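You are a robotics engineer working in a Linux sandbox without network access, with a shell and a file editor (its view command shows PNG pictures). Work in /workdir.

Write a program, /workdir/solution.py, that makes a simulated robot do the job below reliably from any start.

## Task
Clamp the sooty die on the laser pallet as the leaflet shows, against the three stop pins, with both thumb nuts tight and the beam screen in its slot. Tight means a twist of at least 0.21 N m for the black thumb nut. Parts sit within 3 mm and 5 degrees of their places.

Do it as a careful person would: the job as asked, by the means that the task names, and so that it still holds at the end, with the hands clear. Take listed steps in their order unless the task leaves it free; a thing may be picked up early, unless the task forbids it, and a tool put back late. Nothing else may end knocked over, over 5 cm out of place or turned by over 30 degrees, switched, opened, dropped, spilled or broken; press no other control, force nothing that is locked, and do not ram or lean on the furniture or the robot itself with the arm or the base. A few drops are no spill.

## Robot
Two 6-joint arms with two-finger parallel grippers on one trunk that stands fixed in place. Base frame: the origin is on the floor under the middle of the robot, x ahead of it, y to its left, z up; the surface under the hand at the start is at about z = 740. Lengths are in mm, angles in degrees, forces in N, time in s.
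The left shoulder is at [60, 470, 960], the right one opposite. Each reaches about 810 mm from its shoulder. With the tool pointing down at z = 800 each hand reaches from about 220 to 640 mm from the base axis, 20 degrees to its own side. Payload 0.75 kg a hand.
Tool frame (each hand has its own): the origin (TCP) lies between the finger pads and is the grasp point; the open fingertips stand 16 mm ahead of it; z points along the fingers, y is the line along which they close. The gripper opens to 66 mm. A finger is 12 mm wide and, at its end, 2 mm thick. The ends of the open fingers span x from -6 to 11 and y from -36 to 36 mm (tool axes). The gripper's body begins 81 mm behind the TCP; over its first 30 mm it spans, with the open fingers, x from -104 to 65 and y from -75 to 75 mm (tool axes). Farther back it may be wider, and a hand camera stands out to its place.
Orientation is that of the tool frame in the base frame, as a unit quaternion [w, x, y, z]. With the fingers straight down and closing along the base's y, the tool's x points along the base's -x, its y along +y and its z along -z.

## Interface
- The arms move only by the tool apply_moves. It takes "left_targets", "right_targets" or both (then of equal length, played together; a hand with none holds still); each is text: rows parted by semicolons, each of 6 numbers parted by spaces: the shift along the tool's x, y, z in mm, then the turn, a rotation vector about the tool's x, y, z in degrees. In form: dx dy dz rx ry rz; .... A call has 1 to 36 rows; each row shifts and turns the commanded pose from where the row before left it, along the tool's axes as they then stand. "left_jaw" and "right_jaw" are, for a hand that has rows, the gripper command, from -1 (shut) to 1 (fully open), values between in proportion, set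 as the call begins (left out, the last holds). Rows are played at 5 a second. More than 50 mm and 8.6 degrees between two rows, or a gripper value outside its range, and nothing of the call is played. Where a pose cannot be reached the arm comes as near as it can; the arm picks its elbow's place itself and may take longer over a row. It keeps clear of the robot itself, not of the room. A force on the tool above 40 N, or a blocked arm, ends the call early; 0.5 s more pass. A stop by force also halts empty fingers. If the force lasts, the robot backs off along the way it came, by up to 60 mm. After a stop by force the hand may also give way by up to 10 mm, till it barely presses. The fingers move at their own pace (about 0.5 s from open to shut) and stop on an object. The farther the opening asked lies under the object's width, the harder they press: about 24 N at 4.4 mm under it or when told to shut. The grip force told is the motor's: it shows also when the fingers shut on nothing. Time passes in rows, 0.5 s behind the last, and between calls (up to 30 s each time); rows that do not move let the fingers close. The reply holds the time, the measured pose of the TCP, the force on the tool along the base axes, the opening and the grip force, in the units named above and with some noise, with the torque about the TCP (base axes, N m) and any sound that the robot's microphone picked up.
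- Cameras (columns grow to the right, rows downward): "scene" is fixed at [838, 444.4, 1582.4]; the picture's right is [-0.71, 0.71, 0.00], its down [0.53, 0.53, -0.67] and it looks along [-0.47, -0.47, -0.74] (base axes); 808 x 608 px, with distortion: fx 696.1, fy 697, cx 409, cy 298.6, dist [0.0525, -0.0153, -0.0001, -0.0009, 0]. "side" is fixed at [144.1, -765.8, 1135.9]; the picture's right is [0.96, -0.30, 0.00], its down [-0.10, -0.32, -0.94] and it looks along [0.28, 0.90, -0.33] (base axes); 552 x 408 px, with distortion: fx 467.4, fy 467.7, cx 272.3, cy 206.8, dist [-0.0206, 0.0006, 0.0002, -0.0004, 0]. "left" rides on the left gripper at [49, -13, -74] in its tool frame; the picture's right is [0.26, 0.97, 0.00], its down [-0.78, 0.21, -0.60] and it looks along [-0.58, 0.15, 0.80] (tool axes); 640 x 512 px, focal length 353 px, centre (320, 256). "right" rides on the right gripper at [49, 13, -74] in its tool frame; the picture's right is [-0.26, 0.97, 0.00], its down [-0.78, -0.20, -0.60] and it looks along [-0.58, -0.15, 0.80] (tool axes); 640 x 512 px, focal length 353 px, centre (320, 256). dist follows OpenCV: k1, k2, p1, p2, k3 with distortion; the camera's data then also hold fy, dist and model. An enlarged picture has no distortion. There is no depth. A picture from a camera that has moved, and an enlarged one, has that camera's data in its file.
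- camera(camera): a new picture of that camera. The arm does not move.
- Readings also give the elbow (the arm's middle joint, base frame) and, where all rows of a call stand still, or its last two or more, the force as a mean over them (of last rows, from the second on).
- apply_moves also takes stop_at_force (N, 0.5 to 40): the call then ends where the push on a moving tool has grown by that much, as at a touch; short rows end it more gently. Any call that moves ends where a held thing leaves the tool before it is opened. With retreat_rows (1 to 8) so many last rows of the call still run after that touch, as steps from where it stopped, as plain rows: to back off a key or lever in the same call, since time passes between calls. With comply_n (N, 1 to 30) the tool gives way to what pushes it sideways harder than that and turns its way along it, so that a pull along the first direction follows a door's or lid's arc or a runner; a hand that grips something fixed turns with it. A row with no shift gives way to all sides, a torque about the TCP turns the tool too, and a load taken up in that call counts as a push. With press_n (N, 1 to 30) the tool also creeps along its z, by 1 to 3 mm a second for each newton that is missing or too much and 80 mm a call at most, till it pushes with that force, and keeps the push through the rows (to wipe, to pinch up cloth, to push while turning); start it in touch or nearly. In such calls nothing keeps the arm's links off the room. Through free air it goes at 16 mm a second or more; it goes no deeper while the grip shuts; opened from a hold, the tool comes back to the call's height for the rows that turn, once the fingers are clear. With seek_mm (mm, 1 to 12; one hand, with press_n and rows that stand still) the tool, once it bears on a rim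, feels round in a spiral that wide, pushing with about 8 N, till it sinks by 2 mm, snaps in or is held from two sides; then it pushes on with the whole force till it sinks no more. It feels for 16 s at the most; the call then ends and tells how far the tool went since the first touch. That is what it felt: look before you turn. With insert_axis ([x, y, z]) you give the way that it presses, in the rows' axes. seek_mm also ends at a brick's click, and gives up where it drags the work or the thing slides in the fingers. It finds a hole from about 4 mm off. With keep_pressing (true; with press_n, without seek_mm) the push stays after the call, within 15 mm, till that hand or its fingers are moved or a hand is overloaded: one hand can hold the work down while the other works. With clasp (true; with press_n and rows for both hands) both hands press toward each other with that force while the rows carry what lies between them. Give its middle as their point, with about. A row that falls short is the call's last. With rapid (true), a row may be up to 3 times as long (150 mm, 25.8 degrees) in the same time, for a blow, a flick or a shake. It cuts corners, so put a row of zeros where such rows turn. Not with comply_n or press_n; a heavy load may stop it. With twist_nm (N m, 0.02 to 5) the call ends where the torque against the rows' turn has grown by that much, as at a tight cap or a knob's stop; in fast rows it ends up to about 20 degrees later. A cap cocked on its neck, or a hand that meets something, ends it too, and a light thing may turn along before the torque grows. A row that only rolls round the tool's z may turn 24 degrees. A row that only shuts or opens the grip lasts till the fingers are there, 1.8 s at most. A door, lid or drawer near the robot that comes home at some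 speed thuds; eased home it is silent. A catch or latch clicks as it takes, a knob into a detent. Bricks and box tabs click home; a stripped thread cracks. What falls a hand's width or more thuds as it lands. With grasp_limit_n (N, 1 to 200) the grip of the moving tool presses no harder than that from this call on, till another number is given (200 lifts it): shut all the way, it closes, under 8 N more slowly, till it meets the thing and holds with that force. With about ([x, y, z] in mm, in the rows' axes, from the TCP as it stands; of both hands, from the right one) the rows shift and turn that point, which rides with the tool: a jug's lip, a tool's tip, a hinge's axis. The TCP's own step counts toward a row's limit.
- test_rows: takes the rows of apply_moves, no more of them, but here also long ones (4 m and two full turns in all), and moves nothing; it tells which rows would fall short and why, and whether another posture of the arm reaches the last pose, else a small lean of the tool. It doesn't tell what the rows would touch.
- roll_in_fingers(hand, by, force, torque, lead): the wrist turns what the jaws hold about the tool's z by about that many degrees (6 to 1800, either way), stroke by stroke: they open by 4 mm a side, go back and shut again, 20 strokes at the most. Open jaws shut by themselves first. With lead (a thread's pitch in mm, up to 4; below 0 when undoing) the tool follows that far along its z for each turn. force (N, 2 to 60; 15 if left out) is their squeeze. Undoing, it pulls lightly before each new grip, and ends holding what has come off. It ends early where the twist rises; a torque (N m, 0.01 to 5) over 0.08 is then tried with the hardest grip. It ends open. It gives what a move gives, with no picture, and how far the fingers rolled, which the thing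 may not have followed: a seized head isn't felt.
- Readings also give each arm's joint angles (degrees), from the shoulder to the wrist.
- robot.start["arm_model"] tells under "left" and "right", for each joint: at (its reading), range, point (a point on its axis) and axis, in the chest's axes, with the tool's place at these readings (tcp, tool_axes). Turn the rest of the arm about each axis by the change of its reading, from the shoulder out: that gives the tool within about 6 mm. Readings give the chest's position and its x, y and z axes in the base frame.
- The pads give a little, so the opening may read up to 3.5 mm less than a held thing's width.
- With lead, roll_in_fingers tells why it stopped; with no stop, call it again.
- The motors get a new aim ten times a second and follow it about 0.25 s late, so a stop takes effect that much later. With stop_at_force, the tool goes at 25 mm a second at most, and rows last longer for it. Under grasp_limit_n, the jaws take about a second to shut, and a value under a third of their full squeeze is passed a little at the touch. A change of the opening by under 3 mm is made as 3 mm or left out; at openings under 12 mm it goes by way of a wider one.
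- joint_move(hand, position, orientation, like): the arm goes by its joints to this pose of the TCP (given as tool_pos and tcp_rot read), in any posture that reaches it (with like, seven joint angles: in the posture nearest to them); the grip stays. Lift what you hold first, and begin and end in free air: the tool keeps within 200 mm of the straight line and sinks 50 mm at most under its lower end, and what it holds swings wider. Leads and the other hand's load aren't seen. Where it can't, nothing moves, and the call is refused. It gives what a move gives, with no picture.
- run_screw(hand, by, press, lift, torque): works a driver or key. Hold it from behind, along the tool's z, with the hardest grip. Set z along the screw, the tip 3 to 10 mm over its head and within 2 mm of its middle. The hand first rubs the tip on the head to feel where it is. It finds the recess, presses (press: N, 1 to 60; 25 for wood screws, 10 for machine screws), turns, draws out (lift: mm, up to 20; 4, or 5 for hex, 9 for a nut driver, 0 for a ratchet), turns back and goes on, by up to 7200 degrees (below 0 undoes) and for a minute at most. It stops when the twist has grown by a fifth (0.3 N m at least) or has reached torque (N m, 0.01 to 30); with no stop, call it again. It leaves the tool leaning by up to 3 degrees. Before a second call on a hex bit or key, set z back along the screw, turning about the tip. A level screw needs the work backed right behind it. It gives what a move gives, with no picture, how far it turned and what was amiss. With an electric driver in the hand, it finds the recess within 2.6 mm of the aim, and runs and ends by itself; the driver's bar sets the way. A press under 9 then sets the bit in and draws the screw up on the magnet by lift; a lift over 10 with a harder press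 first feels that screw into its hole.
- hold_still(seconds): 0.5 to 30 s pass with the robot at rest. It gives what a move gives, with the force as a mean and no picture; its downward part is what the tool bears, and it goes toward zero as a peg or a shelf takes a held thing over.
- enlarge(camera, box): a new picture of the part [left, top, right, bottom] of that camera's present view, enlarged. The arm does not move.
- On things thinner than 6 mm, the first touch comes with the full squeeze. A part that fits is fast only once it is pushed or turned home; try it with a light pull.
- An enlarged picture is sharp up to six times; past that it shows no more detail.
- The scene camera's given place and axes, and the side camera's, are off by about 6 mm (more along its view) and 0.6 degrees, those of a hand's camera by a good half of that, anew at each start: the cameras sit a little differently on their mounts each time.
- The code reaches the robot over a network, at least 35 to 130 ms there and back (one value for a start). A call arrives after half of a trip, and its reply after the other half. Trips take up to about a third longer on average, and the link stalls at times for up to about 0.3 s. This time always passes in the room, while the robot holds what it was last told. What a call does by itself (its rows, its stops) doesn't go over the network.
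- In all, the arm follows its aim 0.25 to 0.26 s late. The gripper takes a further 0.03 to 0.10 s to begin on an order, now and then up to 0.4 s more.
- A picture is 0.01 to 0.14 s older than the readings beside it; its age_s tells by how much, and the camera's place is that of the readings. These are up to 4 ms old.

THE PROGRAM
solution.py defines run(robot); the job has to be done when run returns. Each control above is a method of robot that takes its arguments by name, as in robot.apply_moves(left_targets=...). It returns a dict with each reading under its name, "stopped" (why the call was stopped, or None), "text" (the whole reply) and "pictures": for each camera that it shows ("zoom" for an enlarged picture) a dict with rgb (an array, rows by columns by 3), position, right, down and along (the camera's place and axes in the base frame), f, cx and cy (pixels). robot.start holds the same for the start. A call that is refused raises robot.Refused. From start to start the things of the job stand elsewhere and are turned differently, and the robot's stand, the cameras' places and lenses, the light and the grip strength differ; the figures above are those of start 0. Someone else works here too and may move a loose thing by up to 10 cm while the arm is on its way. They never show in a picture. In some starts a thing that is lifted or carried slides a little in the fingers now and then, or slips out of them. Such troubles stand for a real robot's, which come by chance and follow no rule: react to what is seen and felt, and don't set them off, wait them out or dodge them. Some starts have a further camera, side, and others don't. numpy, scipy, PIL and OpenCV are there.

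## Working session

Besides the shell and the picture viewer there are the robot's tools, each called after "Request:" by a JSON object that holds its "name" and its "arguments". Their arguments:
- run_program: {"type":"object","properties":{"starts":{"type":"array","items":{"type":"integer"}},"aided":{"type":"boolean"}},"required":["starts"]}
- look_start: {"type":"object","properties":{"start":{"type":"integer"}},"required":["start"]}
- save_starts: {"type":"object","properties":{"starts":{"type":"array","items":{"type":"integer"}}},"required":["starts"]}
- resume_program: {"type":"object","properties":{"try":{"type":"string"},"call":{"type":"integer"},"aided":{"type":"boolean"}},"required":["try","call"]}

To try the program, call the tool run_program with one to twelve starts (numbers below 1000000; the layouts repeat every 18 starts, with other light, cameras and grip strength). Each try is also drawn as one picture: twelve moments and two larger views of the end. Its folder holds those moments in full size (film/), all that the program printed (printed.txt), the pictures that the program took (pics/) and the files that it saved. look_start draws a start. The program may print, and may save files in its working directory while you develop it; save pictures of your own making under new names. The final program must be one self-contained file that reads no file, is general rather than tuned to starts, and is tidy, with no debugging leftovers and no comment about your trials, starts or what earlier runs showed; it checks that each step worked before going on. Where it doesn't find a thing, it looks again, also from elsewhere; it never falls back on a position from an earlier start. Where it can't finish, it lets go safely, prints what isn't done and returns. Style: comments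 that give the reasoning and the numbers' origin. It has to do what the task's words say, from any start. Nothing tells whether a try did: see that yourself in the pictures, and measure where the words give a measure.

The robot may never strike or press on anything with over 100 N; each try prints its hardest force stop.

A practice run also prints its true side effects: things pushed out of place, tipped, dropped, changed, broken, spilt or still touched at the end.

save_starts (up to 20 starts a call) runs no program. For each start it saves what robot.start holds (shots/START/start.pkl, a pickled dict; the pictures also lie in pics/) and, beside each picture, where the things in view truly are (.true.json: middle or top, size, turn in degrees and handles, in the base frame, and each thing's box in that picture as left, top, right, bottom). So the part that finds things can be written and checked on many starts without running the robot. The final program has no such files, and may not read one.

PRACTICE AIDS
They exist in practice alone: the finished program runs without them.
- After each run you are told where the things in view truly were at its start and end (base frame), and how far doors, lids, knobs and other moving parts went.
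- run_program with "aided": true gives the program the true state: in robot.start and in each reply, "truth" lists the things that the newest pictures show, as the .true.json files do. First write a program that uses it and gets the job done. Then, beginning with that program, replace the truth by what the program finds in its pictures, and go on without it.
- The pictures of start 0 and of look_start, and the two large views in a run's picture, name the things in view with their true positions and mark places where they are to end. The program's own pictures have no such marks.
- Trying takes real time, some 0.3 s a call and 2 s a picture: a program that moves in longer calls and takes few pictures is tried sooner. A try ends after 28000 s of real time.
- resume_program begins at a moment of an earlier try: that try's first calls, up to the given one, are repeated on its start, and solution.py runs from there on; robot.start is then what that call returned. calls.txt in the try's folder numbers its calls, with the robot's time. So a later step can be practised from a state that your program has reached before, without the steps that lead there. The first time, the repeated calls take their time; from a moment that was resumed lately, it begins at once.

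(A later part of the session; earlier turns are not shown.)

```bash
cd /workdir; grep -v -E "calibrate|snap| fit " runs/024_start123/notes.txt | cut -c1-190 | grep -v -E "LOOK" | head -120
```

```text
   35    2 fingers left 0.95 141 [-1.39 -1.18  0.7 ]
   40    5 pallet left 0.84 913 [55.32 58.68 -7.18  3.37  0.58 -0.2 ]
   74    9 fingers right 0.96 142 [-3.52  0.96  5.06]
   79   11 pallet right 0.80 803 [-5.25 -9.12 -6.2  -0.03  3.29 -3.7 ]
  103   16 leaflet [150.6   19.31 -28.64   0.01   0.35   6.35]
  103   16 CHECKPOINT 32 572.90
  115   17 candidate stop pin 1 0.88 243 [33.03 23.75  6.63] [0. 0. 1.]
  117   18 candidate stop pin 1 0.94 251 [ 33.06 -24.54   6.8 ] [0. 0. 1.]
  119   18 candidate stop pin 1 0.96 255 [ 0.68 50.03  6.76] [-0.  0.  1.]
  121   19 candidate rest bar 1 0.88 160 [ 1.98 23.31  1.66] [-0.   -0.03  1.  ]
  123   19 candidate rest bar 1 0.56 106 [ -2.52 -22.77   5.96] [-0.03  0.15  0.99]
  129   23 candidate heel post 1 0.00 0 [  0.  100.   14.5] [0. 0. 1.]
  130   23 candidate heel post 0.43 0.22 95 [-110.98 -109.71   -3.15] [-0. -1.  0.]
  131   23 candidate heel post 0.41 0.19 79 [ 10.17 155.11   6.  ] [-0.02 -0.   -1.  ]
  134   25 candidate heel post 0.39 0.43 72 [30.57 47.05  9.04] [ 0.  1. -0.]
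  136   25 candidate heel post 0.38 0.08 21 [10.37 91.83  8.97] [-0.03 -1.    0.  ]
  137   25 candidate heel post 0.37 0.05 5 [ 66.14  43.38 -11.  ] [-0.02  1.   -0.  ]
  140   26 candidate thumb nut 1 0.11 55 [-0.97 70.04 54.65] [0.12 0.   0.99]
  142   26 candidate thumb nut 1 0.14 63 [  0.47 -70.62  60.41] [ 0.03 -0.02  1.  ]
  144   27 candidate strap clamp 1 0.23 96 [-0.46 70.34 43.54] [-0.05  0.02  1.  ]
  146   28 candidate beam screen 1 0.69 228 [52.41  2.17 23.14] [0.36 0.08 0.93]
  150   29 candidate die 1 0.18 130 [-0.19 -2.41 31.68] [-0.02 -0.05  1.  ]
  158   32 candidate heel post 1 0.09 19 [ -0.24 -96.84   6.27] [-0.01  0.09  1.  ]
  159   32 candidate heel post 0.36 0.23 91 [54.61 43.55  9.2 ] [ 0.01 -1.    0.01]
  160   32 candidate heel post 0.35 0.16 43 [   6.74 -110.84    9.  ] [-0.24  0.97 -0.01]
  161   32 candidate heel post 0.31 0.20 83 [54.55 10.08  9.08] [ 0.02  1.   -0.  ]
  164   34 candidate heel post 0.31 0.26 75 [  33.14 -100.7     9.02] [-1.   -0.01 -0.  ]
  167   35 candidate thumb nut 1 0.11 58 [ -0.67 -68.42  56.14] [ 0.03 -0.02  1.  ]
  169   35 candidate strap clamp 1 0.05 23 [  1.85 -72.09  40.67] [-0.01 -0.    1.  ]
  170   35 candidate beam screen 1 0.46 149 [50.01  1.09 17.31] [-0.16 -0.02  0.99]
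  182   40 candidate heel post 1 0.03 13 [-0.85 97.24 13.67] [-0.01  0.04  1.  ]
  183   40 candidate heel post 0.40 0.17 70 [ 15.33 210.85   6.36] [-0.02  0.   -1.  ]
  184   41 candidate heel post 0.38 0.21 101 [ 15.13 165.11   6.38] [0.   0.01 1.  ]
  187   42 candidate heel post 0.37 0.34 134 [ 45.59 101.69   8.97] [-0.  1.  0.]
  189   43 candidate heel post 0.35 0.19 76 [ -8.22 101.59   9.11] [-0.06  1.    0.  ]
  191   43 candidate heel post 0.33 0.14 42 [18.36  5.49  9.1 ] [ 0.98 -0.22  0.  ]
  193   44 candidate thumb nut 1 0.17 96 [ 0.62 69.25 63.59] [0.02 0.01 1.  ]
  195   44 candidate strap clamp 1 0.18 83 [-1.75 69.78 33.86] [ 0.05 -0.03  1.  ]
  208   50 candidate heel post 1 0.00 0 [  0.  100.   14.5] [0. 0. 1.]
  211   52 candidate heel post 0.41 0.26 112 [-56.6  102.14   9.02] [-0.01  1.    0.02]
  213   52 candidate heel post 0.38 0.20 95 [-53.02 181.64   6.83] [-0.01 -0.    1.  ]
  214   52 candidate heel post 0.36 0.17 71 [ -6.19 101.97   8.99] [-0.05  1.    0.  ]
  217   54 candidate heel post 0.36 0.31 128 [ 40.45 101.53   8.94] [ 0.01  1.   -0.  ]
  219   54 candidate heel post 0.36 0.18 73 [  1.33 212.15   5.99] [-0.02 -0.01 -1.  ]
  222   55 candidate thumb nut 1 0.16 81 [-1.75 68.05 58.49] [-0.   -0.03  1.  ]
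  225   56 candidate strap clamp 1 0.23 104 [-0.4  71.54 43.  ] [-0.05  0.03  1.  ]
  227   57 candidate beam screen 1 0.67 238 [49.93 -2.43 15.45] [0.23 0.05 0.97]
  234   60 candidate die 1 0.27 180 [-1.63 -0.31 30.9 ] [0.05 0.02 1.  ]
  243   64 candidate heel post 1 0.00 0 [  0.  100.   14.5] [0. 0. 1.]
  245   64 candidate heel post 1 0.11 45 [   0.39 -102.39   19.72] [-0.06  0.03  1.  ]
  247   65 candidate heel post 0.37 0.19 70 [-56.84  97.9    9.02] [-0. -1.  0.]
  248   65 candidate heel post 0.36 0.17 78 [ 6.47  6.11 26.57] [ 0.   -0.01  1.  ]
  250   65 candidate heel post 0.35 0.19 74 [-139.87   21.04    6.56] [ 0.01  0.01 -1.  ]
  252   66 candidate thumb nut 1 0.12 58 [ -0.56 -69.86  56.33] [-0.04  0.1   0.99]
  254   67 candidate thumb nut 0.79 0.76 428 [-130.78   17.22  -11.64] [ 0. -0.  1.]
  256   67 candidate strap clamp 1 0.23 103 [  0.65 -70.3   37.51] [ 0.01 -0.01  1.  ]
  261   70 candidate die 1 0.18 106 [ 1.11  1.64 24.72] [0.06 0.07 1.  ]
  270   73 candidate heel post 1 0.06 23 [   0.02 -101.83   20.01] [-0.01 -0.1   0.99]
  271   73 candidate heel post 0.45 0.23 74 [  42.28 -205.54  -11.  ] [-0. -1.  0.]
  273   73 candidate heel post 0.39 0.21 63 [ -99.78 -187.06  -10.98] [ 0.99  0.1  -0.  ]
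  275   75 candidate heel post 0.38 0.25 114 [-110.75 -115.64   -3.19] [ 0.01  1.   -0.02]
  278   76 candidate thumb nut 1 0.11 53 [  0.08 -68.62  53.98] [-0.03 -0.1   0.99]
  281   77 candidate thumb nut 0.47 0.36 118 [  50.72 -173.24   -5.39] [-0.67 -0.74  0.  ]
  284   78 candidate strap clamp 1 0.18 80 [  2.   -72.73  44.52] [-0.03 -0.    1.  ]
  289   81 candidate die 1 0.25 161 [-8.23  0.39 26.69] [-0.1   0.04  0.99]
  298   84 candidate heel post 1 0.07 30 [  2.73 -97.89  16.9 ] [0.06 0.1  0.99]
  301   86 candidate heel post 0.57 0.32 128 [ -54.16 -172.35  -10.89] [ 0.98  0.21 -0.  ]
  305   87 candidate heel post 0.41 0.31 77 [34.26 51.33  9.  ] [ 0.01 -1.   -0.01]
  308   89 candidate heel post 0.39 0.36 136 [ -55.77 -201.48  -11.09] [-0.98 -0.22 -0.  ]
  311   90 candidate heel post 0.37 0.27 78 [40.83 58.71  8.92] [ 0. -1. -0.]
  313   90 candidate thumb nut 1 0.12 59 [ -4.45 -74.07  69.24] [-0.02  0.05  1.  ]
  316   92 candidate thumb nut 0.52 0.37 103 [  87.87 -221.33  -17.4 ] [-0.79 -0.62  0.  ]
  320   94 candidate thumb nut 0.47 0.38 79 [  71.09 -206.16   -5.31] [-0.78 -0.63 -0.02]
  322   94 candidate strap clamp 1 0.23 105 [  1.3  -70.96  43.48] [-0.    0.01  1.  ]
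  324   95 candidate beam screen 1 0.76 276 [50.94 -1.12 22.95] [-0.09  0.04  1.  ]
  328   96 candidate die 1 0.21 115 [-0.44  0.76 19.3 ] [ 0.04 -0.02  1.  ]
  331   98 candidate die 0.51 0.98 322 [ -48.11 -215.68  -10.73] [-0.01  0.   -1.  ]
  338   99 candidate thumb nut 0.80 0.80 461 [-114.07  139.11  -11.89] [0. 0. 1.]
  352  105 candidate heel post 0.50 0.94 409 [ 65.02 349.54  -5.07] [ 0.01 -0.    1.  ]
  355  106 candidate heel post 0.42 0.90 383 [ 92.48 263.25  -5.48] [ 0. -0.  1.]
  365  107 candidate strap clamp 0.77 0.90 393 [-113.34  -94.52   -7.43] [ 0.01 -0.    1.  ]
  372  109 candidate beam screen 0.85 0.89 378 [  49.18 -228.14   14.02] [ 0. -0.  1.]
  379  110 candidate strap clamp 0.80 0.90 392 [-113.11 -227.73   -7.1 ] [0.01 0.   1.  ]
  379  110 CHECKPOINT 139 730.40
  379  110 CHECKPOINT 139 730.40
  379  110 CHECKPOINT 139 730.40
  379  110 MOVE left rest bar 2.77 the rest bar at (0, 24) on the pallet [ 1.98 23.31  1.66] [ 43.83  49.38  66.59 -19.56  53.31  53.62] [ 43.91  48.58  67.37 -19.54  53.32  53.55]
  390  112 measure rest bar 0.96 142 [ 2.58  1.78 -2.36 -0.44  0.11 -0.06] [ 4.56 25.1  -0.7 ]
  394  113 settle left [-0.11  0.08  0.77] 0.27 [-0.04  0.25 -0.39  0.2   0.35 -0.14]
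  398  114 measure rest bar 0.92 134 [0.98 0.35 1.07 0.34 0.42 0.16] [ 5.54 25.45  0.38]
  398  114 settle left [-0.9  -0.65 -1.33] 0.34 [-0.07 -0.05 -0.16 -0.07  0.24  0.25]
  399  114 settle left [ 0.02 -0.64  1.27] 0.18 [-0.02 -0.01  0.31 -0.18 -0.35  0.31]
  401  114 settle left [ 0.02 -0.53  1.27] 0.18 [-0.01  0.01  0.28 -0.18 -0.34  0.31]
  404  114 settle left [ 1.47 -0.62  1.37] 0.23 [-0.   -0.09  0.41  0.16 -0.18  0.  ]
  408  114 shut 11.20 [ 0.69 -0.46 -0.25]
  417  115 measure rest bar 0.72 135 [-0.59  0.24 -0.86 -1.26  1.29  0.17] [-0.95 25.08 38.83]
  421  115 settle left [-1.75  0.78 -2.1 ] 0.49 [-0.08 -0.18  0.   -0.09 -0.34  0.01]
  422  115 settle left [ 0.28 -0.7  -1.29] 0.35 [ 0.06 -0.07 -0.16 -0.1   0.54  0.08]
  424  115 settle left [-0.21  0.14 -1.45] 0.11 [ 0.02 -0.14  0.   -0.07  0.07  0.02]
  425  115 down 6.00 [ 2.11 -0.71  6.  ] [-0.6  0.2 -0.6]
  426  115 down 4.00 [1.63 0.09 4.66] [-3.4  0.7  1.5]
  427  115 down 2.00 [1.71 0.29 2.15] [-2.   1.3  1.8]
  428  115 down -0.50 [ 1.8  -0.12  0.85] [-2.5  1.1  1.5]
  429  115 down -0.50 [ 1.29  0.99 -0.1 ] [ 8.2 -6.9 -0.1]
  430  115 down -0.50 [-0.21  0.97  0.03] [ 8.  -7.2 -3.3]
  431  115 down -3.00 [-0.42  0.85  0.22] [-1.5  3.5  5.2]
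  446  117 measure rest bar 0.79 170 [-6.73 -0.04  2.67  1.01  8.89 -0.08] [-6.73 23.96  8.17]
  446  117 PLACED rest bar None [-6.73 -0.04  2.67  1.01  8.89 -0.08]
  447  117 MOVE left rest bar 1.46 the rest bar at (0, 24) on the pallet [-6.73 23.96  8.17] [ 42.29  52.52  57.42 -10.96  65.36  45.66] [ 43.84  48.98  67.17 -19.57  53.11  53.52]
  455  118 measure rest bar 0.88 183 [ 0.17 -0.16 -0.13 -1.03  0.13  0.82] [-6.58 23.81  8.01]
  457  118 settle left [-0.15 -0.77 -1.65] 0.33 [ 0.05 -0.12 -0.08 -0.33  0.32  0.11]
  461  119 measure rest bar 0.90 185 [-0.24 -0.14  0.45  0.07  0.23 -0.05] [-6.74 23.67  8.49]
  461  119 settle left [0.32 1.04 0.98] 0.43 [ 0.03  0.44 -0.72  0.27  0.56 -0.37]
  462  119 settle left [-0.14  0.32 -0.94] 0.14 [ 0.05 -0.08 -0.02 -0.1   0.02  0.14]
  463  119 shut 11.20 [-1.33  1.09 -0.16]
  472  120 measure rest bar 0.87 106 [ 0.41  0.08  0.27  0.92 -0.54 -0.24] [ 0.28 24.76 42.24]
  476  120 settle left [-0.44 -0.06 -2.62] 0.17 [-0.05 -0.29  0.01  0.13  0.12 -0.33]
  477  120 settle left [-1.07  1.38 -2.46] 0.58 [ 0.02 -0.28  0.14 -0.13 -0.43  0.14]
  479  120 settle left [-0.25  0.14 -1.71] 0.22 [ 0.01 -0.23  0.12 -0.08 -0.07 -0.08]
  480  120 settle left [ 0.3   0.19 -1.21] 0.13 [ 0.03 -0.19  0.12  0.    0.    0.12]
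```

```bash
cd /workdir && ls && wc -l src/* && grep -nE "MOVE|TROUBLE|PLACED" runs/024_start123/notes.txt | head -60; cat runs/024_start123/printed.txt | tail -20
```

```text
all_truth.txt
bars.pkl
cal.pkl
cal2.pkl
colours.pkl
dd.py
dn.py
dn2.py
dv.py
dv2.py
e70.py
e71.py
e72.py
e73.py
e74.py
e75.py
e76.py
e77.py
e78.py
ed.py
exp
fin.py
final_v7.py
fr_0_left.npz
fr_0_right.npz
fr_5_left.npz
fr_5_right.npz
harness.py
ld.py
lint.py
mk.sh
mkres.py
mont.py
nuts.py
o1.txt
o2.txt
pics
plot.py
runs
sh.py
shots
solution.py
src
src_v1
src_v2
src_v3
src_v4
src_v5
src_v6
src_v6b
src_v7
st.py
stair_left.npz
stair_right.npz
start0
t1.py
t10.py
t11.py
t12.py
t13.py
t14.py
t15.py
t16.py
t17.py
t18.py
t19.py
t2.py
t20.py
t21.py
t22.py
t23.py
t24.py
t25.py
t26.py
t27.py
t28.py
t3.py
t30.py
t31.py
t32.py
t33.py
t34.py
t4.py
t40.py
t41.py
t42.py
t43.py
t44.py
t45.py
t46.py
t47.py
t48.py
t49.py
t5.py
t50.py
t51.py
t52.py
t53.py
t54.py
t55.py
t56.py
t6.py
t60.py
t61.py
t62.py
t63.py
t64.py
t65.py
t66.py
t67.py
t68.py
t7.py
t70.py
t71.py
t72.py
t73.py
t74.py
t75.py
t76.py
t77.py
t8.py
t9.py
tipped.pkl
views.pkl
    20 src/00_head.py
    40 src/01_note.py
   237 src/10_geom.py
   294 src/20_view.py
   219 src/25_kit.py
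   123 src/30_chain.py
   177 src/35_site.py
   203 src/40_arm.py
   140 src/45_hand.py
   102 src/50_find.py
   241 src/60_plan.py
   362 src/70_work.py
   203 src/80_job.py
  2361 total
160:  379  110 MOVE left rest bar 2.77 the rest bar at (0, 24) on the pallet [ 1.98 23.31  1.66] [ 43.83  49.38  66.59 -19.56  53.31  53.62] [ 43.91  48.58  67.37 -19.54  53.32  53.55]
197:  446  117 PLACED rest bar None [-6.73 -0.04  2.67  1.01  8.89 -0.08]
198:  447  117 MOVE left rest bar 1.46 the rest bar at (0, 24) on the pallet [-6.73 23.96  8.17] [ 42.29  52.52  57.42 -10.96  65.36  45.66] [ 43.84  48.98  67.17 -19.57  53.11  53.52]
234:  509  123 PLACED rest bar the rest bar at (0, 24) on the pallet [-0.09 -0.06 -0.25  1.1   0.46 -0.73]
236:  510  123 MOVE left rest bar 1.95 the rest bar at (0, -24) on the pallet [ -2.52 -22.77   5.96] [ 45.24  51.48  62.38 -14.99  48.61  54.87] [ 46.85  58.    48.65 -18.39  62.98  53.31]
242:  522  125 TROUBLE the rest bar is not where it was
260:  564  136 MOVE left rest bar 3.29 the rest bar at (0, -24) on the pallet [ -2.76 -14.12  12.42] [ 53.92  57.95  55.27 -46.05  63.84  88.2 ] [ 46.85  58.06  48.54 -18.4   63.07  53.39]
266:  574  138 TROUBLE the rest bar is not where it was
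Trouble: the rest bar is not where it was
Trouble: the rest bar is not where it was
Giving up no hand can bring the rest bar at (0, -24) on the pallet
Not done: the rest bar at (0, -24) on the pallet is not in place; the die at (0, 0) on the pallet is not in place; the heel post at (0, 100) on the pallet is not in place; the heel post at (0, -100) on the pallet is not in place; the strap clamp at (0, 72) on the pallet is not in place; the strap clamp at (0, -72) on the pallet is not in place; the thumb nut at (0, 70) on the pallet is not in place; the thumb nut at (0, -70) on the pallet is not in place; the beam screen at (52, 0) on the pallet is not in place; a thumb nut is not tight; a thumb nut is not tight
```

```bash
cd /workdir && cat src/50_find* 
```

```text
# ---------------------------------------------------------------------------
# Finding things: colours and edges in a wide picture suggest where a part may
# be, and an enlarged picture of that place decides.
# ---------------------------------------------------------------------------

def find_leaflet(views):
    """The leaflet's pose, from its outline in all these pictures, or None."""
    turns = [rot_z(a) for a in range(-24, 25, 3)]
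    places = grid(np.arange(85, 230, 5), np.arange(-240, 241, 6), [TABLE_TOP])
    scores = sum(scan(view, LEAFLET, turns, places, 3, 50) for view in views)
    fit = max((fit_edges(views, LEAFLET, T, (6, 6, 1, 0.3, 1, 3), [(FIXTURE, np.eye(4))], reaches=(10, 6, 3, 2))
               for _, T in best_poses(scores, turns, places, 12, 5)), key=lambda fit: fit.count)
    return fit.pose if fit.share > 0.7 and fit.count > 250 else None


def coloured(view, kind):
    """The pixels that have this kind's colour."""
    values = wrap(view.hsv[..., 0]), view.hsv[..., 1], view.hsv[..., 2]
    return np.all([(low <= v) & (v <= high) for v, (low, high) in zip(values, kind.colour)], 0)


def filled(view, mask, kind, T):
    """How much of what the picture can show of a part at T lies in the mask."""
    body = view.cover([(kind.shape, T)]) & view.clear
    return mask[body].sum() / max(body.sum(), 1)


def suggest(view, kind, around, radius):
    """The likeliest places of such a part within radius of a point: (score, poses), the best first."""
    mask = coloured(view, kind) & view.clear
    step, blur = (3, 2) if kind.half.max() < 30 else (4, 3)
    pixels = grid(np.arange(0, view.size[0], step), np.arange(0, view.size[1], step))[:, :2].astype(int)
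    # A part's middle lies well inside its colour, and there are edges round about.
    inside = cv2.blur(mask.astype(np.float32), (9, 9)) > 0.6
    edged = cv2.blur(view.edges(blur).max(0), (int(3.5 * kind.half.max()),) * 2) > 30
    pixels = pixels[(inside & edged)[pixels[:, 1], pixels[:, 0]]]
    spots = view.on_level(pixels, BOARD_TOP)
    on_table = (spots[:, 0] > TABLE_FRONT - 30) & (spots[:, 1] < TABLE_LEFT)
    pixels = pixels[on_table & (norm((spots - around)[:, :2]) < radius)]
    rated = []
    for rest in kind.rests if len(pixels) else ():
        height = kind.foot(rest)
        places = view.on_level(pixels, BOARD_TOP + height)
        places = view.on_level(pixels, (TABLE_TOP if rest is LEANING else ground(places)[:, None]) + height)
        turns = kind.headings(rest, step / kind.half.max() / DEG)
        for score, T in best_poses(scan(view, kind.shape, turns, places, blur), turns, places, 8, 6):
            rated.append((score * min(1.3 * filled(view, mask, kind, T), 1), T))
    groups = []
    for score, T in sorted(rated, key=lambda item: -item[0]):
        group = next((g for g in groups if norm(g[1][0][:3, 3] - T[:3, 3]) < kind.half.max()), None)
        if group is None:
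            groups.append((score, [T]))
        elif score > 0.65 * group[0]:
            group[1].append(T)
    return groups


def variants(view, kind, T):
    """Poses that a wide picture can't tell from T: turned over, or on the next level along the sight."""
    eye, found = view.camera[:3, 3], []
    for turn in (AS_FITTED, rot_z(180), rot_x(180), rot_y(180)):
        R = T[:3, :3] @ turn
        for level in (0, RIBS[0, 2], BOARD_TOP, TABLE_TOP):
            p = eye + (T[:3, 3] - eye) * (level + kind.foot(R) - eye[2]) / (T[2, 3] - eye[2])
            feet = apply(pose(R, p), kind.corners)
            new = all(max(kind.difference(pose(R, p), other)) > 1 for other in found)
            # A level part rests on the highest thing under its middle third, a leaning one on its lowest corner.
            under = [ground((feet + 2 * p) / 3).max()] if is_level(R) else ground(feet[feet[:, 2] < level + 3])
            if new and level in under:
                found.append(pose(R, p))
    return found


def in_full_view(view, kind, T):
    """Whether next to none of the part is cut off by the picture's border or the fingers."""
    return view.sees(apply(T, kind.skin)).mean() > 0.9


def confirm(view, zoom, kind, poses, others):
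    """The pose, of these and their variants, that fits the enlarged picture best."""
    fits = []
    for T in (variant for T in poses[:4] for variant in variants(view, kind, T)):
        doubt, upright = ((4, 4, 0.6, 1, 1, 8) if is_level(T[:3, :3]) else (4, 4, 4, 6, 6, 8)), pose(None, T[:3, 3])
        near = fit_edges([view], kind.shape, T, doubt, others, upright, (4, 2)).pose
        fits.append(fit_edges([zoom], kind.shape, near, doubt, others, upright, (10, 5, 2), T))
    best = max(fits, key=lambda fit: fit.merit, default=Fit(poses[0]))
    if 0.25 < best.share < 0.7:
        # Half a match: the part may stand the usual way up after all, lean on something, or be turned otherwise.
        middle = best.pose[:3, 3]
        starts = [pose(rot_z(heading(best.pose[:3, 0])), np.r_[middle[:2], ground(middle) + kind.half[2]])]
        starts += [fit.pose for fit in sorted(fits, key=lambda fit: -fit.share)[:2]] + poses[:3]
        if kind is BAR:
            # With a long edge in a pocket, it lies a third of the way between side and foot.
            starts += [best.pose @ pose(rot_x(roll)) for roll in (-30, 30)]
        freer = max((locate([zoom], kind.shape, T, (3, 3, 4, 10, 10, 10), others, pose(None, T[:3, 3]), 2)
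                     for T in starts), key=lambda fit: fit.merit)
        if freer.share > best.share + 0.2:
            # One picture tells distance poorly: what seems sunk into the ground is nearer along the sight.
            sight = zoom.camera[:3, 3] - freer.pose[:3, 3]
            freer.pose = shift(*sight / sight[2] * sinking(kind, freer.pose)) @ freer.pose
            return freer
    return best
```

```bash
cd /workdir && cat src/80_job.py
```

```text
# ---------------------------------------------------------------------------
# The job.
# ---------------------------------------------------------------------------

SMALL, LARGE = (PIN, BAR, POST, NUT), (STRAP, SCREEN, DIE)
# The kit board keeps the small parts to the pallet's left and the large ones to its right.
USUAL_SPOTS = [((-130, 50), (NUT,)), ((-90, 190), SMALL), ((-50, 330), SMALL), ((60, 330), SMALL),
               ((60, 200), SMALL), ((-140, 330), SMALL), ((-160, -20), (NUT,)), ((-165, 140), (NUT,)),
               ((-100, -130), LARGE), ((-10, -250), LARGE), ((-100, -250), LARGE)]
EVERYWHERE = [(x, y) for y in range(420, -381, -115) for x in (-160, -40, 80)]


class Job:
    def __init__(self, robot):
        self.site = Site()
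        self.hands = self.site.hands = [Worker(robot, side, self.site) for side in ("left", "right")]
        self.tight = set()

    def get_ready(self):
        left, right = self.hands
        for hand in self.hands:
            # The hands start high over the table, so they can go straight apart.
            hand.follow(list(np.linspace(hand.q, hand.parking, 12)[1:]), learn=False)
            hand.reset_aim()
            hand.parked = True
        views = left.get_ready()
        left.park()
        right.base = left.stand()
        views += right.get_ready()
        # Each hand's first and last view look out over the pallet.
        T = find_leaflet([view for k, view in enumerate(views) if k % 4 in (0, 3) and view.calibrated])
        note("leaflet", None if T is None else step_between(np.eye(4), T))
        if T is not None:
            self.site.leaflet = [(LEAFLET, T)]

    def onlooker(self, point):
        """The empty hand that is nearest to the point, with the other one out of its way."""
        free = [hand for hand in self.hands if not hand.part]
        hand = min(free, key=lambda hand: norm(point - apply(hand.stand(), hand.shoulder)))
        self.site.other(hand).park()
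        return hand

    def look_for(self, spot, kinds, thorough, roll):
        """Look at a spot of the table, and note the missing parts seen there."""
        site, point = self.site, np.r_[spot[:2], -15.0]
        if not any(map(site.lacks, kinds)):
            return
        hand = self.onlooker(point)
        hand.look_from(point, 270, 15, roll)
        view = hand.take_view()
        hand.balance(view)
        note("LOOK", hand.side, spot, [k.name for k in kinds if site.lacks(k)])
        snap("wide", view, site.loose())
        for kind in filter(site.lacks, kinds):
            # The pallet's holes and reflections look like parts, which lie there only after a drop.
            known = site.loose() + site.leaflet + ([] if thorough else [(PALLET, np.eye(4))])
            guesses = suggest(view.without(known), kind, point, 170)[:5]
            seats = [(1, [seat.pose]) for seat in site.empty_seats() if thorough and seat.kind is kind]
            for score, poses in seats + guesses:
                T = poses[0]
                if score < (0.3 if thorough else 0.42) or site.taken(kind, T) or not in_full_view(view, kind, T):
                    continue
                zoom = hand.look(T[:3, 3], 2 * norm(kind.half) + 26)
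                fit = (locate([zoom], kind.shape, T, (2, 2, 4, 4, 4, 4), hand.hiding()) if score == 1
                       else confirm(view, zoom, kind, poses, hand.hiding()))
                note("candidate", kind.name, score, fit.share, fit.count, fit.pose[:3, 3], fit.pose[:3, 2])
                if fit.share > 0.3: snap("cand", zoom, [(kind.shape, fit.pose)], hand.hiding())
                # An empty pocket has a bar's edges, but not its colour.
                real = fit.good and fit.count > 100 and filled(view, coloured(view, kind), kind, fit.pose) > 0.25
                if real and not site.taken(kind, fit.pose):
                    site.record(Part(kind), fit.pose)
                if not site.lacks(kind):
                    break

    def find_missing(self, needed, roll):
        """Search till all parts are found: where they were, where they belong, then everywhere."""
        site, kinds = self.site, SMALL + LARGE
        if not (site.clues or site.lacks(needed)):
            return
        # A thing that someone moves goes up to 100 mm.
        ring = [np.zeros(3)] + [rot_z(a) @ (85, 0, 0) for a in range(0, 360, 60)]
        looks = [(clue + step, kinds, True, roll) for step in ring for clue in site.clues]
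        looks += [(spot, usual, turn > 0, roll + turn) for turn in (0, 50) for spot, usual in USUAL_SPOTS]
        looks += [(spot, kinds, True, roll + turn) for turn in (0, -50) for spot in EVERYWHERE]
        for look in looks:
            try:
                self.look_for(*look)
            except Trouble as trouble:
                self.recover(trouble)
        site.clues = []
        if site.lacks(needed):
            raise Hopeless(f"a {needed.name} is nowhere to be found")

    def recover(self, trouble):
        print("Trouble:", trouble)
        note("TROUBLE", trouble)
        self.site.doubt_pallet(1.5, 1)
        # One hand may be able to get away only after the other.
        for hand in self.hands * 2:
            try:
                hand.recover()
            except Trouble as more:
                print("Trouble:", more)

    def fill(self, seat):
        site, troubles, dead_ends = self.site, 0, 0
        for hand in self.hands:
            hand.mishaps = 0
        for _ in range(18):
            try:
                self.find_missing(seat.kind, -25 * dead_ends)
                if seat not in site.empty_seats():
                    return
                move = next_move(site, seat, min(troubles, MOST_WHIM))
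                if move:
                    move.hand.carry_out(move)
                    continue
                dead_ends += 1
                if dead_ends > 3:
                    raise Hopeless(f"no hand can bring {seat}")
                # What was taken for a part may be something else, or lie otherwise: search anew, from elsewhere.
                site.parts = [part for part in site.parts if part.seat or part.holder]
            except Trouble as trouble:
                troubles += 1
                for hand in self.hands:
                    hand.mishaps += hand.part is not None
                self.recover(trouble)
        raise Hopeless(f"{seat} keeps going wrong")

    def screw_down(self, nut, wanted):
        self.tight.discard(nut)
        for _ in range(5):
            try:
                hand, sweep = max(((hand, hand.sweep(nut)) for hand in self.hands), key=lambda pair: len(pair[1]))
                note("SWEEP", hand.side, len(sweep), nut.pose[:3, 3], wanted)
                done = len(sweep) > 4 and hand.screw_down(nut, sweep, wanted)
                # The twist may have dragged the pallet along.
                self.site.doubt_pallet(1, 0.5)
                if done:
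                    self.tight |= {nut} if wanted == TIGHT else set()
                    return
            except Trouble as trouble:
                self.recover(trouble)
        raise Hopeless("a thumb nut does not get tight")

    def inspect(self):
        """Look over the clamped work: later steps may have moved what earlier ones had seated."""
        hand = self.onlooker(30 * UP)
        hand.look_from(30 * UP, 230, 25)
        hand.take_view(PALLET)
        for part in self.site.parts:
            if part.kind in (PIN, DIE, POST, STRAP):
                fit, _ = hand.measure(part, [(1.5, 1.5, 0.6, 1.5, 1.5, 2)], shift(*part.pose[:3, 3]))
                note("INSPECT", part.kind.name, fit.good, part.kind.difference(part.seat.pose, fit.pose))
                if fit.good and any(np.greater(part.kind.difference(part.seat.pose, fit.pose), (3, 5))):
                    part.seat = None

    def work(self):
        self.get_ready()
        for seat in SEATS[:-1]:
            checkpoint(self)
            self.fill(seat)
        # A toe presses the die outside its bar, so one strap tightened alone would tip it;
        # and tightening one nut may ease the other.
        first, second = (part for part in self.site.parts if part.kind is NUT)
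        for nut, wanted in ((first, SNUG), (second, TIGHT), (first, TIGHT), (second, TIGHT)):
            checkpoint(self)
            self.screw_down(nut, wanted)
        checkpoint(self)
        self.fill(SEATS[-1])
        for _ in range(3):
            try:
                return self.inspect()
            except Trouble as trouble:
                self.recover(trouble)
        raise Hopeless("the clamped work could not be looked over")

    def leave(self):
        """Set down what a hand still holds, in the end wherever there is room, and take both hands away."""
        for whim, hand in itertools.product(range(1, MOST_WHIM + 3), self.hands):
            try:
                move = plan(self.site, hand.part, None, True, whim) if hand.part else None
                if move:
                    move.hand.carry_out(move)
                hand.park()
            except Trouble as trouble:
                self.recover(trouble)

    def report(self):
        undone = [f"{seat} is not in place" for seat in self.site.empty_seats()]
        undone += ["a thumb nut is not tight"] * (2 - len(self.tight))
        print("Not done: " + "; ".join(undone) if undone else "Done: all parts seen in place, both nuts tight.")


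def run(robot):
    job = Job(Counting(robot))
    try:
        job.work()
    except (Hopeless, Trouble, robot.Refused) as reason:
        print("Giving up:", reason)
        note("GIVE UP", reason)
    job.leave()
    job.report()
```

```bash
cd /workdir && cat src/70_work.py
```

```text
# ---------------------------------------------------------------------------
# Handling parts. Each step is measured in the hand's own pictures, against the
# part or the pallet, so that the arm's model has to be right only over centimetres.
# ---------------------------------------------------------------------------

PINCH = np.array([PAD, 0, 12])      # amid the pads, in the tool's frame
# Where to aim, in turn, if a part catches on a rim: the holes take it from about 1 mm off.
NUDGES = [(0, 0), (0, 0), (0.7, 0.7), (-0.7, -0.7), (1.2, -1.2), (-1.2, 1.2)]
# A nut's twist as it reads, in N m. Running free, that is under 0.1, mostly the wrist's friction.
# Tight is the task's 0.21, that friction, and the reading's noise; the pads slip from about 0.4 on.
FREE, SNUG, TIGHT = 0.15, 0.22, 0.40
TURN_STEP = 7.5     # degrees in a row; the robot allows 8.6
FEELING_STEP = 3.0  # degrees; once the nut bears on its strap, they add 0.02 N m
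FLATS = 45          # degrees from flat to flat of its rim; on the corners between, the pads hold half as much
ON_FLATS = 27.0     # the opening reads about 26.2 on the flats and 28 on the corners


def between_pads(hold):
    """A plate's pose in the tool's frame, with its middle plane put midway between the pads."""
    across = hold[:3, 1]
    return pose(shortest_turn(across, across * (0, 1, 0)) @ hold[:3, :3], hold[:3, 3] * (1, 0, 1))


class Worker(Hand):
    def measure(self, part, doubts, pivot=None):
        """Fit a part to an enlarged picture of where it is thought to be. Gives fit and picture.

        A rounded edge shows as two lines, so one picture tells a part's distance only to a few
        millimetres. Of the doubts, the narrowest first, a wider one has to fit clearly better,
        and not by sinking the part into board or table.
        """
        zoom = self.look(part.place[:3, 3], 2 * norm(part.kind.half) + 18)
        best = Fit(part.place)
        for doubt in doubts:
            fit = locate([zoom], part.kind.shape, part.place, doubt, self.hiding(part), pivot)
            note("fit", part.kind.name, fit.share, fit.count, step_between(part.place, fit.pose), fit.pose[:3, 3])
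            if not best.good or fit.merit > 1.25 * best.merit and sinking(part.kind, fit.pose) < 3:
                best = fit
        note("measure", part.kind.name, best.share, best.count, step_between(part.place, best.pose), best.pose[:3, 3])
        snap(part.kind.name, zoom, [(part.kind.shape, best.pose)], self.hiding(part))
        return best, zoom

    def hiding(self, part=None):
        return self.site.covers(self, part) + [(FIXTURE, np.eye(4))]

    def over(self, T):
        """A pose over T at which the hand can open wide, higher than a post that was moved there."""
        heights, points = self.site.heights(self), apply(T, self.cloud())
        rise = max(45, 38 - points[:, 2].min())
        while heights.gap(points + rise * UP, 9) < 6 and rise < 150:
            rise += 5
        return shift(z=rise) @ T

    def roomy_opening(self, T, part, width):
        """The widest of some openings at which the fingers have room at T."""
        heights = self.site.heights(self, part)
        for opening in np.minimum(width + np.array([20, 14]), FULL_OPENING):
            wide, narrow = (heights.gap(apply(T, finger_points(o)), 3) for o in (opening, width + PLAY))
            if wide > min(narrow, 3) - 0.3:
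                return opening
        return width + PLAY

    def holding(self, width):
        """The pads give, so the opening reads up to 3.5 mm less than the width between them."""
        return max(width - 5, 2.5) < self.opening < width + 2

    def find_again(self, part, expected, view=None):
        """The part's pose as this hand sees it, alike to the expected one. With a wide view, it
        may also turn out to lie the other way round."""
        kind, far = part.kind, 3 if view else 1.5
        doubts = [(far, far, 0.6, 0.8, 0.8, far + 1), (3, 3, 3, 4, 4, 5)]
        fit, zoom = self.measure(part, doubts, shift(*part.place[:3, 3]))
        if view and not part.holder:
            other = confirm(view, zoom, kind, [part.pose], self.hiding(part))
            fit = other if other.good and (other.merit > 1.15 * fit.merit or not fit.good) else fit
        if not fit.good:
            if not part.holder:
                self.site.lose(part)
            raise Trouble(f"the {kind.name} is not where it was")
        T = kind.nearest_alike(kind.levelled(fit.pose), expected)
        if not part.holder:
            part.seen_at(fit.pose)
            if any(np.greater(kind.difference(expected, T), (4, 7))):
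                raise Trouble(f"the {kind.name} lies otherwise than thought")
        return T

    def pick(self, part, grasp, expected):
        self.travel(self.over(expected @ grasp.tool), FULL_OPENING)
        self.reset_aim()
        seen = self.find_again(part, expected, self.take_view())
        T = seen @ grasp.tool
        opening = self.roomy_opening(T, part, grasp.width)
        self.glide(shift(z=32) @ T, 15, opening=opening)
        self.settle(shift(z=32) @ T, PINCH, 1.5, 3, 1.5, 3)
        self.glide(T, 7)
        # Someone may have moved it meanwhile; and from here it is seen against the fingers.
        seen = self.find_again(part, seen)
        self.settle(seen @ grasp.tool, PINCH, 1.0, 1.2, 1.5, 4)
        self.grip(0)
        note("shut", self.opening, self.force)
        if not self.holding(grasp.width):
            self.grip(opening)
            raise Trouble(f"the fingers did not get the {part.kind.name}")
        if part.holder:
            part.holder.let_go()
        self.part, self.hold, self.width, part.holder = part, inv(self.tool) @ seen, grasp.width, self
        self.load, self.dangling = WEIGHTS.get(part.kind, 0.0), False
        # Slowly out of a ring, the rails or a hole.
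        self.glide(shift(z=24) @ self.tool, 6, rest=False, learn=False)

    def watch(self, part):
        """Measure a long part from the side: from over its end neither its height nor its pitch shows."""
        if self.watching is not part:
            middle = part.place[:3, 3]
            off = wrap(heading(part.place[:3, 1]) - self.outward(middle), 180)
            swing = off - np.clip(off, -20, 20) + self.site.chance.uniform(-8, 8)
            self.look_from(middle * (1, 1, 0.5), 230, 35, facing=self.outward(middle) + swing)
            self.watching = part
        self.take_view(PALLET)
        # Pocket, slot or pads fix where it is across its length.
        pivot = pose(part.place[:3, :3], apply(part.holder.tool, PINCH)) if part.holder else None
        return self.measure(part, [(2, 0.1, 2.5, 0.7, 4, 0.7), (8, 0.2, 8, 1, 16, 1)], pivot)[0]

    def check_hold(self):
        """See how the part sits in the fingers: it can slide along the pads and swing between them."""
        part = self.part
        if not self.holding(self.width):
            raise Trouble(f"the {part.kind.name} has slipped in the fingers")
        doubts = [(0.5, 1.5, 0.5, 2, 0.8, 2), (2.5, 1.5, 2.5, 2, 5, 2), (6, 1.5, 8, 3, 20, 3)]
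        if part.kind is SCREEN:
            # This hand's camera sees the screen edge on, so it tells only what the other can't.
            self.hold = between_pads(self.hold)
            watched, doubts = self.site.other(self).watch(part), [(0.1, 1, 0.1, 1, 0.1, 1.5)]
            if not watched.good:
                return False
            self.hold = between_pads(inv(self.tool) @ watched.pose)
        fit, _ = self.measure(part, doubts, self.tool @ shift(*PINCH))
        if fit.good:
            self.hold = inv(self.tool) @ fit.pose
        return fit.good or part.kind is SCREEN

    def hover(self, seat, S):
        """The tool's pose with the part well over its place S, and over that place's neighbours."""
        gap = self.site.heights(self, self.part).gap(apply(S, self.part.kind.skin), 5)
        return shift(z=max(seat.entry + 18, 6 - gap)) @ S @ inv(self.hold)

    def lower(self, seat, S):
        """Lower the part to S step by step. Tells if it got there."""
        T = S @ inv(self.hold)
        if seat.kind is SCREEN:
            # The nearer to the pads it is touched, the less it swings in them.
            seat = min(seat, seat.mirrored(), key=lambda option: norm(option.lead - T[:3, 3]))
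        lead = apply(inv(T), seat.lead)
        first, *steps = (motion @ T for motion in seat.way_in())
        if seat.rock.any():
            # The raised end comes down wide of the pin beside it.
            self.glide(shift(*-2.5 * seat.aside, 7) @ first, 8, rest=False, learn=False)
        self.glide(first, 8)
        self.settle(first, lead, 0.6 if seat.entry else 1.5, 1.5, 0.7, 5)
        for step in steps:
            self.follow([self.joints_for(step)], rest=False, learn=False)
            height, wished = (apply(E, lead)[2] - seat.lead[2] for E in (self.tool, step))
            note("down", wished, apply(self.tool, lead) - seat.lead, self.force)
            # In free air the arm trails by 3 mm at most; 5.5 mm press with about 3 N.
            if height - wished > 5.6 or wished < -2 and height < 1:
                break
        # Caught on its pocket's 5 mm rim, a rocked bar swings level in the pads and lets the hand sink by
        # half of that. The other rims are 7 mm high or more.
        return height < min(0.3 * seat.entry, 2.8) or not seat.entry

    def let_go(self):
        """Open, and go straight up."""
        part = self.part
        opening = self.roomy_opening(self.tool, part, self.width)
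        part.pose, part.holder, self.part, self.load = part.place, None, None, 0.0
        self.follow([self.q], learn=False)
        self.grip(opening)
        T = self.tool
        self.glide(shift(z=24) @ T, 6, rest=False, learn=False)
        self.glide(self.over(T), 12)

    def put_in(self, seat, S):
        """Bring the held part down into the seat, at S or a pose alike. Gives that pose."""
        part, kind = self.part, self.part.kind
        self.travel(self.hover(seat, S))
        for nudge in NUDGES:
            self.take_view(PALLET if seat in SEATS else FIXTURE)
            if not self.check_hold() and seat.entry:
                raise Trouble(f"the {kind.name} is not seen in the fingers")
            meant = self.true_pose(self.joints_for(self.hover(seat, S))) @ self.hold
            if seat.entry and kind.difference(meant, part.place)[1] > 5:
                # It has swung in the fingers: the hand has to stand otherwise, if there is room for that.
                grasp = Grasp(inv(self.hold), self.width)
                cost, poses = reach_costs(self, self.site.heights(self, part), kind, seat.pose, [grasp])
                if np.isinf(cost[0]):
                    raise Trouble(f"the {kind.name} has slid in the fingers")
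                S = poses[0]
                self.travel(self.hover(seat, S))
                self.take_view(PALLET)
            S = kind.nearest_alike(S, part.place)
            if self.lower(seat, shift(*nudge) @ S):
                return S
            self.glide(shift(z=seat.entry + 6) @ self.tool, 6, rest=False, learn=False)
            self.glide(self.hover(seat, S), 8)
        raise Trouble(f"{seat} does not go in")

    def set_down(self, seat, S):
        part, kind, site = self.part, self.part.kind, self.site
        S = self.put_in(seat, S)
        self.let_go()
        part.pose = S
        self.grip(FULL_OPENING)
        if seat.rock.any():
            fit = (site.other(self) if kind is SCREEN else self).watch(part)
        else:
            self.take_view(PALLET if seat in SEATS else FIXTURE)
            fit, _ = self.measure(part, [(1.5, 1.5, 0.6, 1.5, 1.5, 2), (3, 3, 4, 5, 5, 5)], shift(*S[:3, 3]))
        if not fit.good:
            site.lose(part)
            raise Trouble(f"the {kind.name} is not where it was set down")
        site.record(part, fit.pose)
        note("PLACED", kind.name, part.seat, step_between(seat.pose, kind.nearest_alike(fit.pose, seat.pose)))
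        # The pallet is not fastened, and creeps by fractions of a millimetre when it is worked on.
        site.doubt_pallet(0.3, 0.1)

    def carry_out(self, move):
        note("MOVE", self.side, move.part.kind.name, move.cost, move.seat, move.start[:3, 3], self.joints_for(move.start @ move.grasp.tool), self.joints_for(move.end @ move.grasp.tool))
        other = self.site.other(self)
        if not other.part:
            other.park()
        if not self.part:
            self.pick(move.part, move.grasp, move.start)
        other.park()
        if move.seat:
            self.set_down(move.seat, move.end)
        else:
            self.travel(move.end @ inv(self.hold))
            self.take_view()
            if not self.check_hold():
                raise Trouble(f"the {move.part.kind.name} is not seen in the fingers")
            self.settle(move.end @ inv(self.hold), PINCH, 1.5, 2, 1.5, 3)
            other.park()

    def feel_hold(self):
        """Shut the fingers anew: their opening tells what has become of the part."""
        part = self.part
        self.grip(0)
        if self.opening < 2.5:
            self.site.lose(part)
            part.holder, self.part, self.load = None, None, 0.0
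        elif not self.holding(self.width):
            # It has slid till the fingertips caught a thinner end of it, such as a post's 7 mm of peg.
            top = apply(part.place, part.kind.corners)[:, 2].max()
            tips = apply(self.tool, finger_points(self.opening))[:, 2].min()
            self.hold = inv(self.tool) @ shift(z=tips + 7 - top) @ part.place
            self.width, self.dangling = self.opening + 1, True

    def recover(self):
        """After a trouble: learn what the hand holds, and get a known command."""
        if self.part:
            self.feel_hold()
        if self.squeezing and not self.part:
            # The fingers may be shut on something that must stay where it is.
            self.grip(min(self.opening + PLAY, FULL_OPENING))
        self.parked = self.parked and self.aim_known
        if not (self.part and self.aim_known):
            self.park()
        if not self.part:
            self.grip(FULL_OPENING)

    def sweep(self, nut):
        """The longest turn that this hand can give a nut in one stroke, as tool poses round its middle."""
        heights, best = self.site.heights(self, nut, alone=True), []
        home = shift(*nut.pose[:2, 3], NUT_HOME)
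        for lean in (0, 10, 20, 30, 40):
            # Clockwise from above; the tips reach just under the rim's middle.
            tools = np.array([pose(pointing_down(self.outward(home[:3, 3]) + a, lean), (0, 0, lean / 12 - 0.5))
                              @ shift(-PAD, 0, -16) for a in np.arange(120, -121, -TURN_STEP)])
            free = (strain(self.joints_for(home @ tools)) < 1.2) & (room_costs(heights, home @ tools, 36) < 2.5)
            for is_free, stretch in itertools.groupby(range(len(tools)), key=lambda k: free[k]):
                stretch = tools[list(stretch)]
                if is_free and len(stretch) > len(best) + 1:
                    best = stretch
        return best

    @property
    def twist(self):
        """The torque against turning a nut down, by the wrist's last joint, which has the least friction."""
        return self.forward(self.q)[:3, 2] @ self.reply[self.side + "_torque"] / self.tool[2, 2]

    def turn_nut(self, at, angle, span, wanted, twists):
        """Turn the gripped nut on from angle, as far as span; at gives the tool's pose for an angle.

        Gives the angle reached, and whether the twist is as wanted. twists collects the readings.
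        """
        openings = [self.opening]
        while angle < span - 2:
            # The robot's own stop on torque would come too late, so the twist is read every 15 degrees.
            # Short steps follow once it rises, or the pads begin to shift over the rim's corners.
            running = max(twists[-5:]) < FREE and np.ptp(openings[-5:]) < 0.4
            steps = (TURN_STEP, 2 * TURN_STEP) if running else (FEELING_STEP,)
            angles = sorted({min(angle + step, span) for step in steps})
            self.follow([self.joints_for(at(a)) for a in angles], rest=False, learn=False)
            angle = angles[-1]
            twists.append(self.twist)
            openings.append(self.opening)
            note("turn", angle, self.twist, self.opening, apply(self.tool, PINCH) - apply(at(angle), PINCH), self.force)
            # Pads that are forced apart from the flats can give no more.
            slipping = min(openings) < ON_FLATS and self.opening > min(openings) + 0.5
            if np.mean(twists[-2:]) > wanted or slipping and max(twists[-4:]) > wanted - 0.1:
                return angle, True
            if not self.holding(NUT_WIDTH) or norm(apply(self.tool, PINCH) - apply(at(angle), PINCH)) > 3.5:
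                break
        return angle, False

    def stroke(self, nut, sweep, start, wanted, twists):
        """Grip the nut start degrees into the sweep, turn it, let go and come back to its next flats.

        Gives the angle of those, and whether the twist is as wanted.
        """
        fit, _ = self.measure(nut, [(1, 1, 2.5, 1.5, 1.5, 1)])
        if not fit.good or norm(fit.pose[:2, 3] - nut.pose[:2, 3]) > 1.5:
            self.take_view(PALLET)
            fit, _ = self.measure(nut, [(1, 1, 2.5, 1.5, 1.5, 1)])
        if not fit.good:
            raise Trouble("the thumb nut is not seen on its stud")
        middle, span = fit.pose[:3, 3], (len(sweep) - 1) * TURN_STEP

        def at(angle):
            return pose(rot_z(-angle), middle - (angle - start) / 360 * THREAD_PITCH * UP) @ sweep[0]

        self.glide(at(start), 8)
        self.settle(at(start), PINCH, 1.2, 1.2, 1.5, 3)
        self.grip(0)
        if not self.holding(NUT_WIDTH):
            raise Trouble("the fingers did not get the thumb nut")
        end, reached = self.turn_nut(at, start, span, wanted, twists)
        note("stroke", start, end, reached, middle[2])
        nut.pose = shift(*nut.seat.pose[:2, 3], max(middle[2] - (end - start) / 360 * THREAD_PITCH, NUT_HOME))
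        # A grip that sat on the corners is moved on each time, till it finds the flats.
        again = (end + FLATS / 4 * (self.opening > ON_FLATS)) % FLATS if span > FLATS + 10 else 0
        self.grip(44)
        self.reset_aim()
        way_back = np.linspace(end, again, int(abs(end - again) / TURN_STEP) + 2)[1:]
        self.follow([self.joints_for(at(a)) for a in way_back])
        return again, reached

    def screw_down(self, nut, sweep, wanted):
        """Run the nut down till it takes the wanted twist. Tells if it got there."""
        self.site.other(self).park()
        self.travel(self.over(shift(*nut.pose[:3, 3]) @ sweep[0]), FULL_OPENING)
        self.take_view(PALLET)
        self.grip(44)
        start, twists = 0, [FREE]
        # The thread takes 6.4 turns; a hand that slips on the rim needs more.
        for _ in range(int(10 * 360 / max((len(sweep) - 1) * TURN_STEP - FLATS, 30)) + 4):
            start, reached = self.stroke(nut, sweep, start, wanted, twists)
            turns_left = (nut.pose[2, 3] - NUT_HOME) / THREAD_PITCH
            # A picture gives the height to 2 mm; a twist farther up than that is not from the strap.
            if reached and turns_left < 2.5 or wanted == SNUG and turns_left < 1:
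                return True
        return False
```

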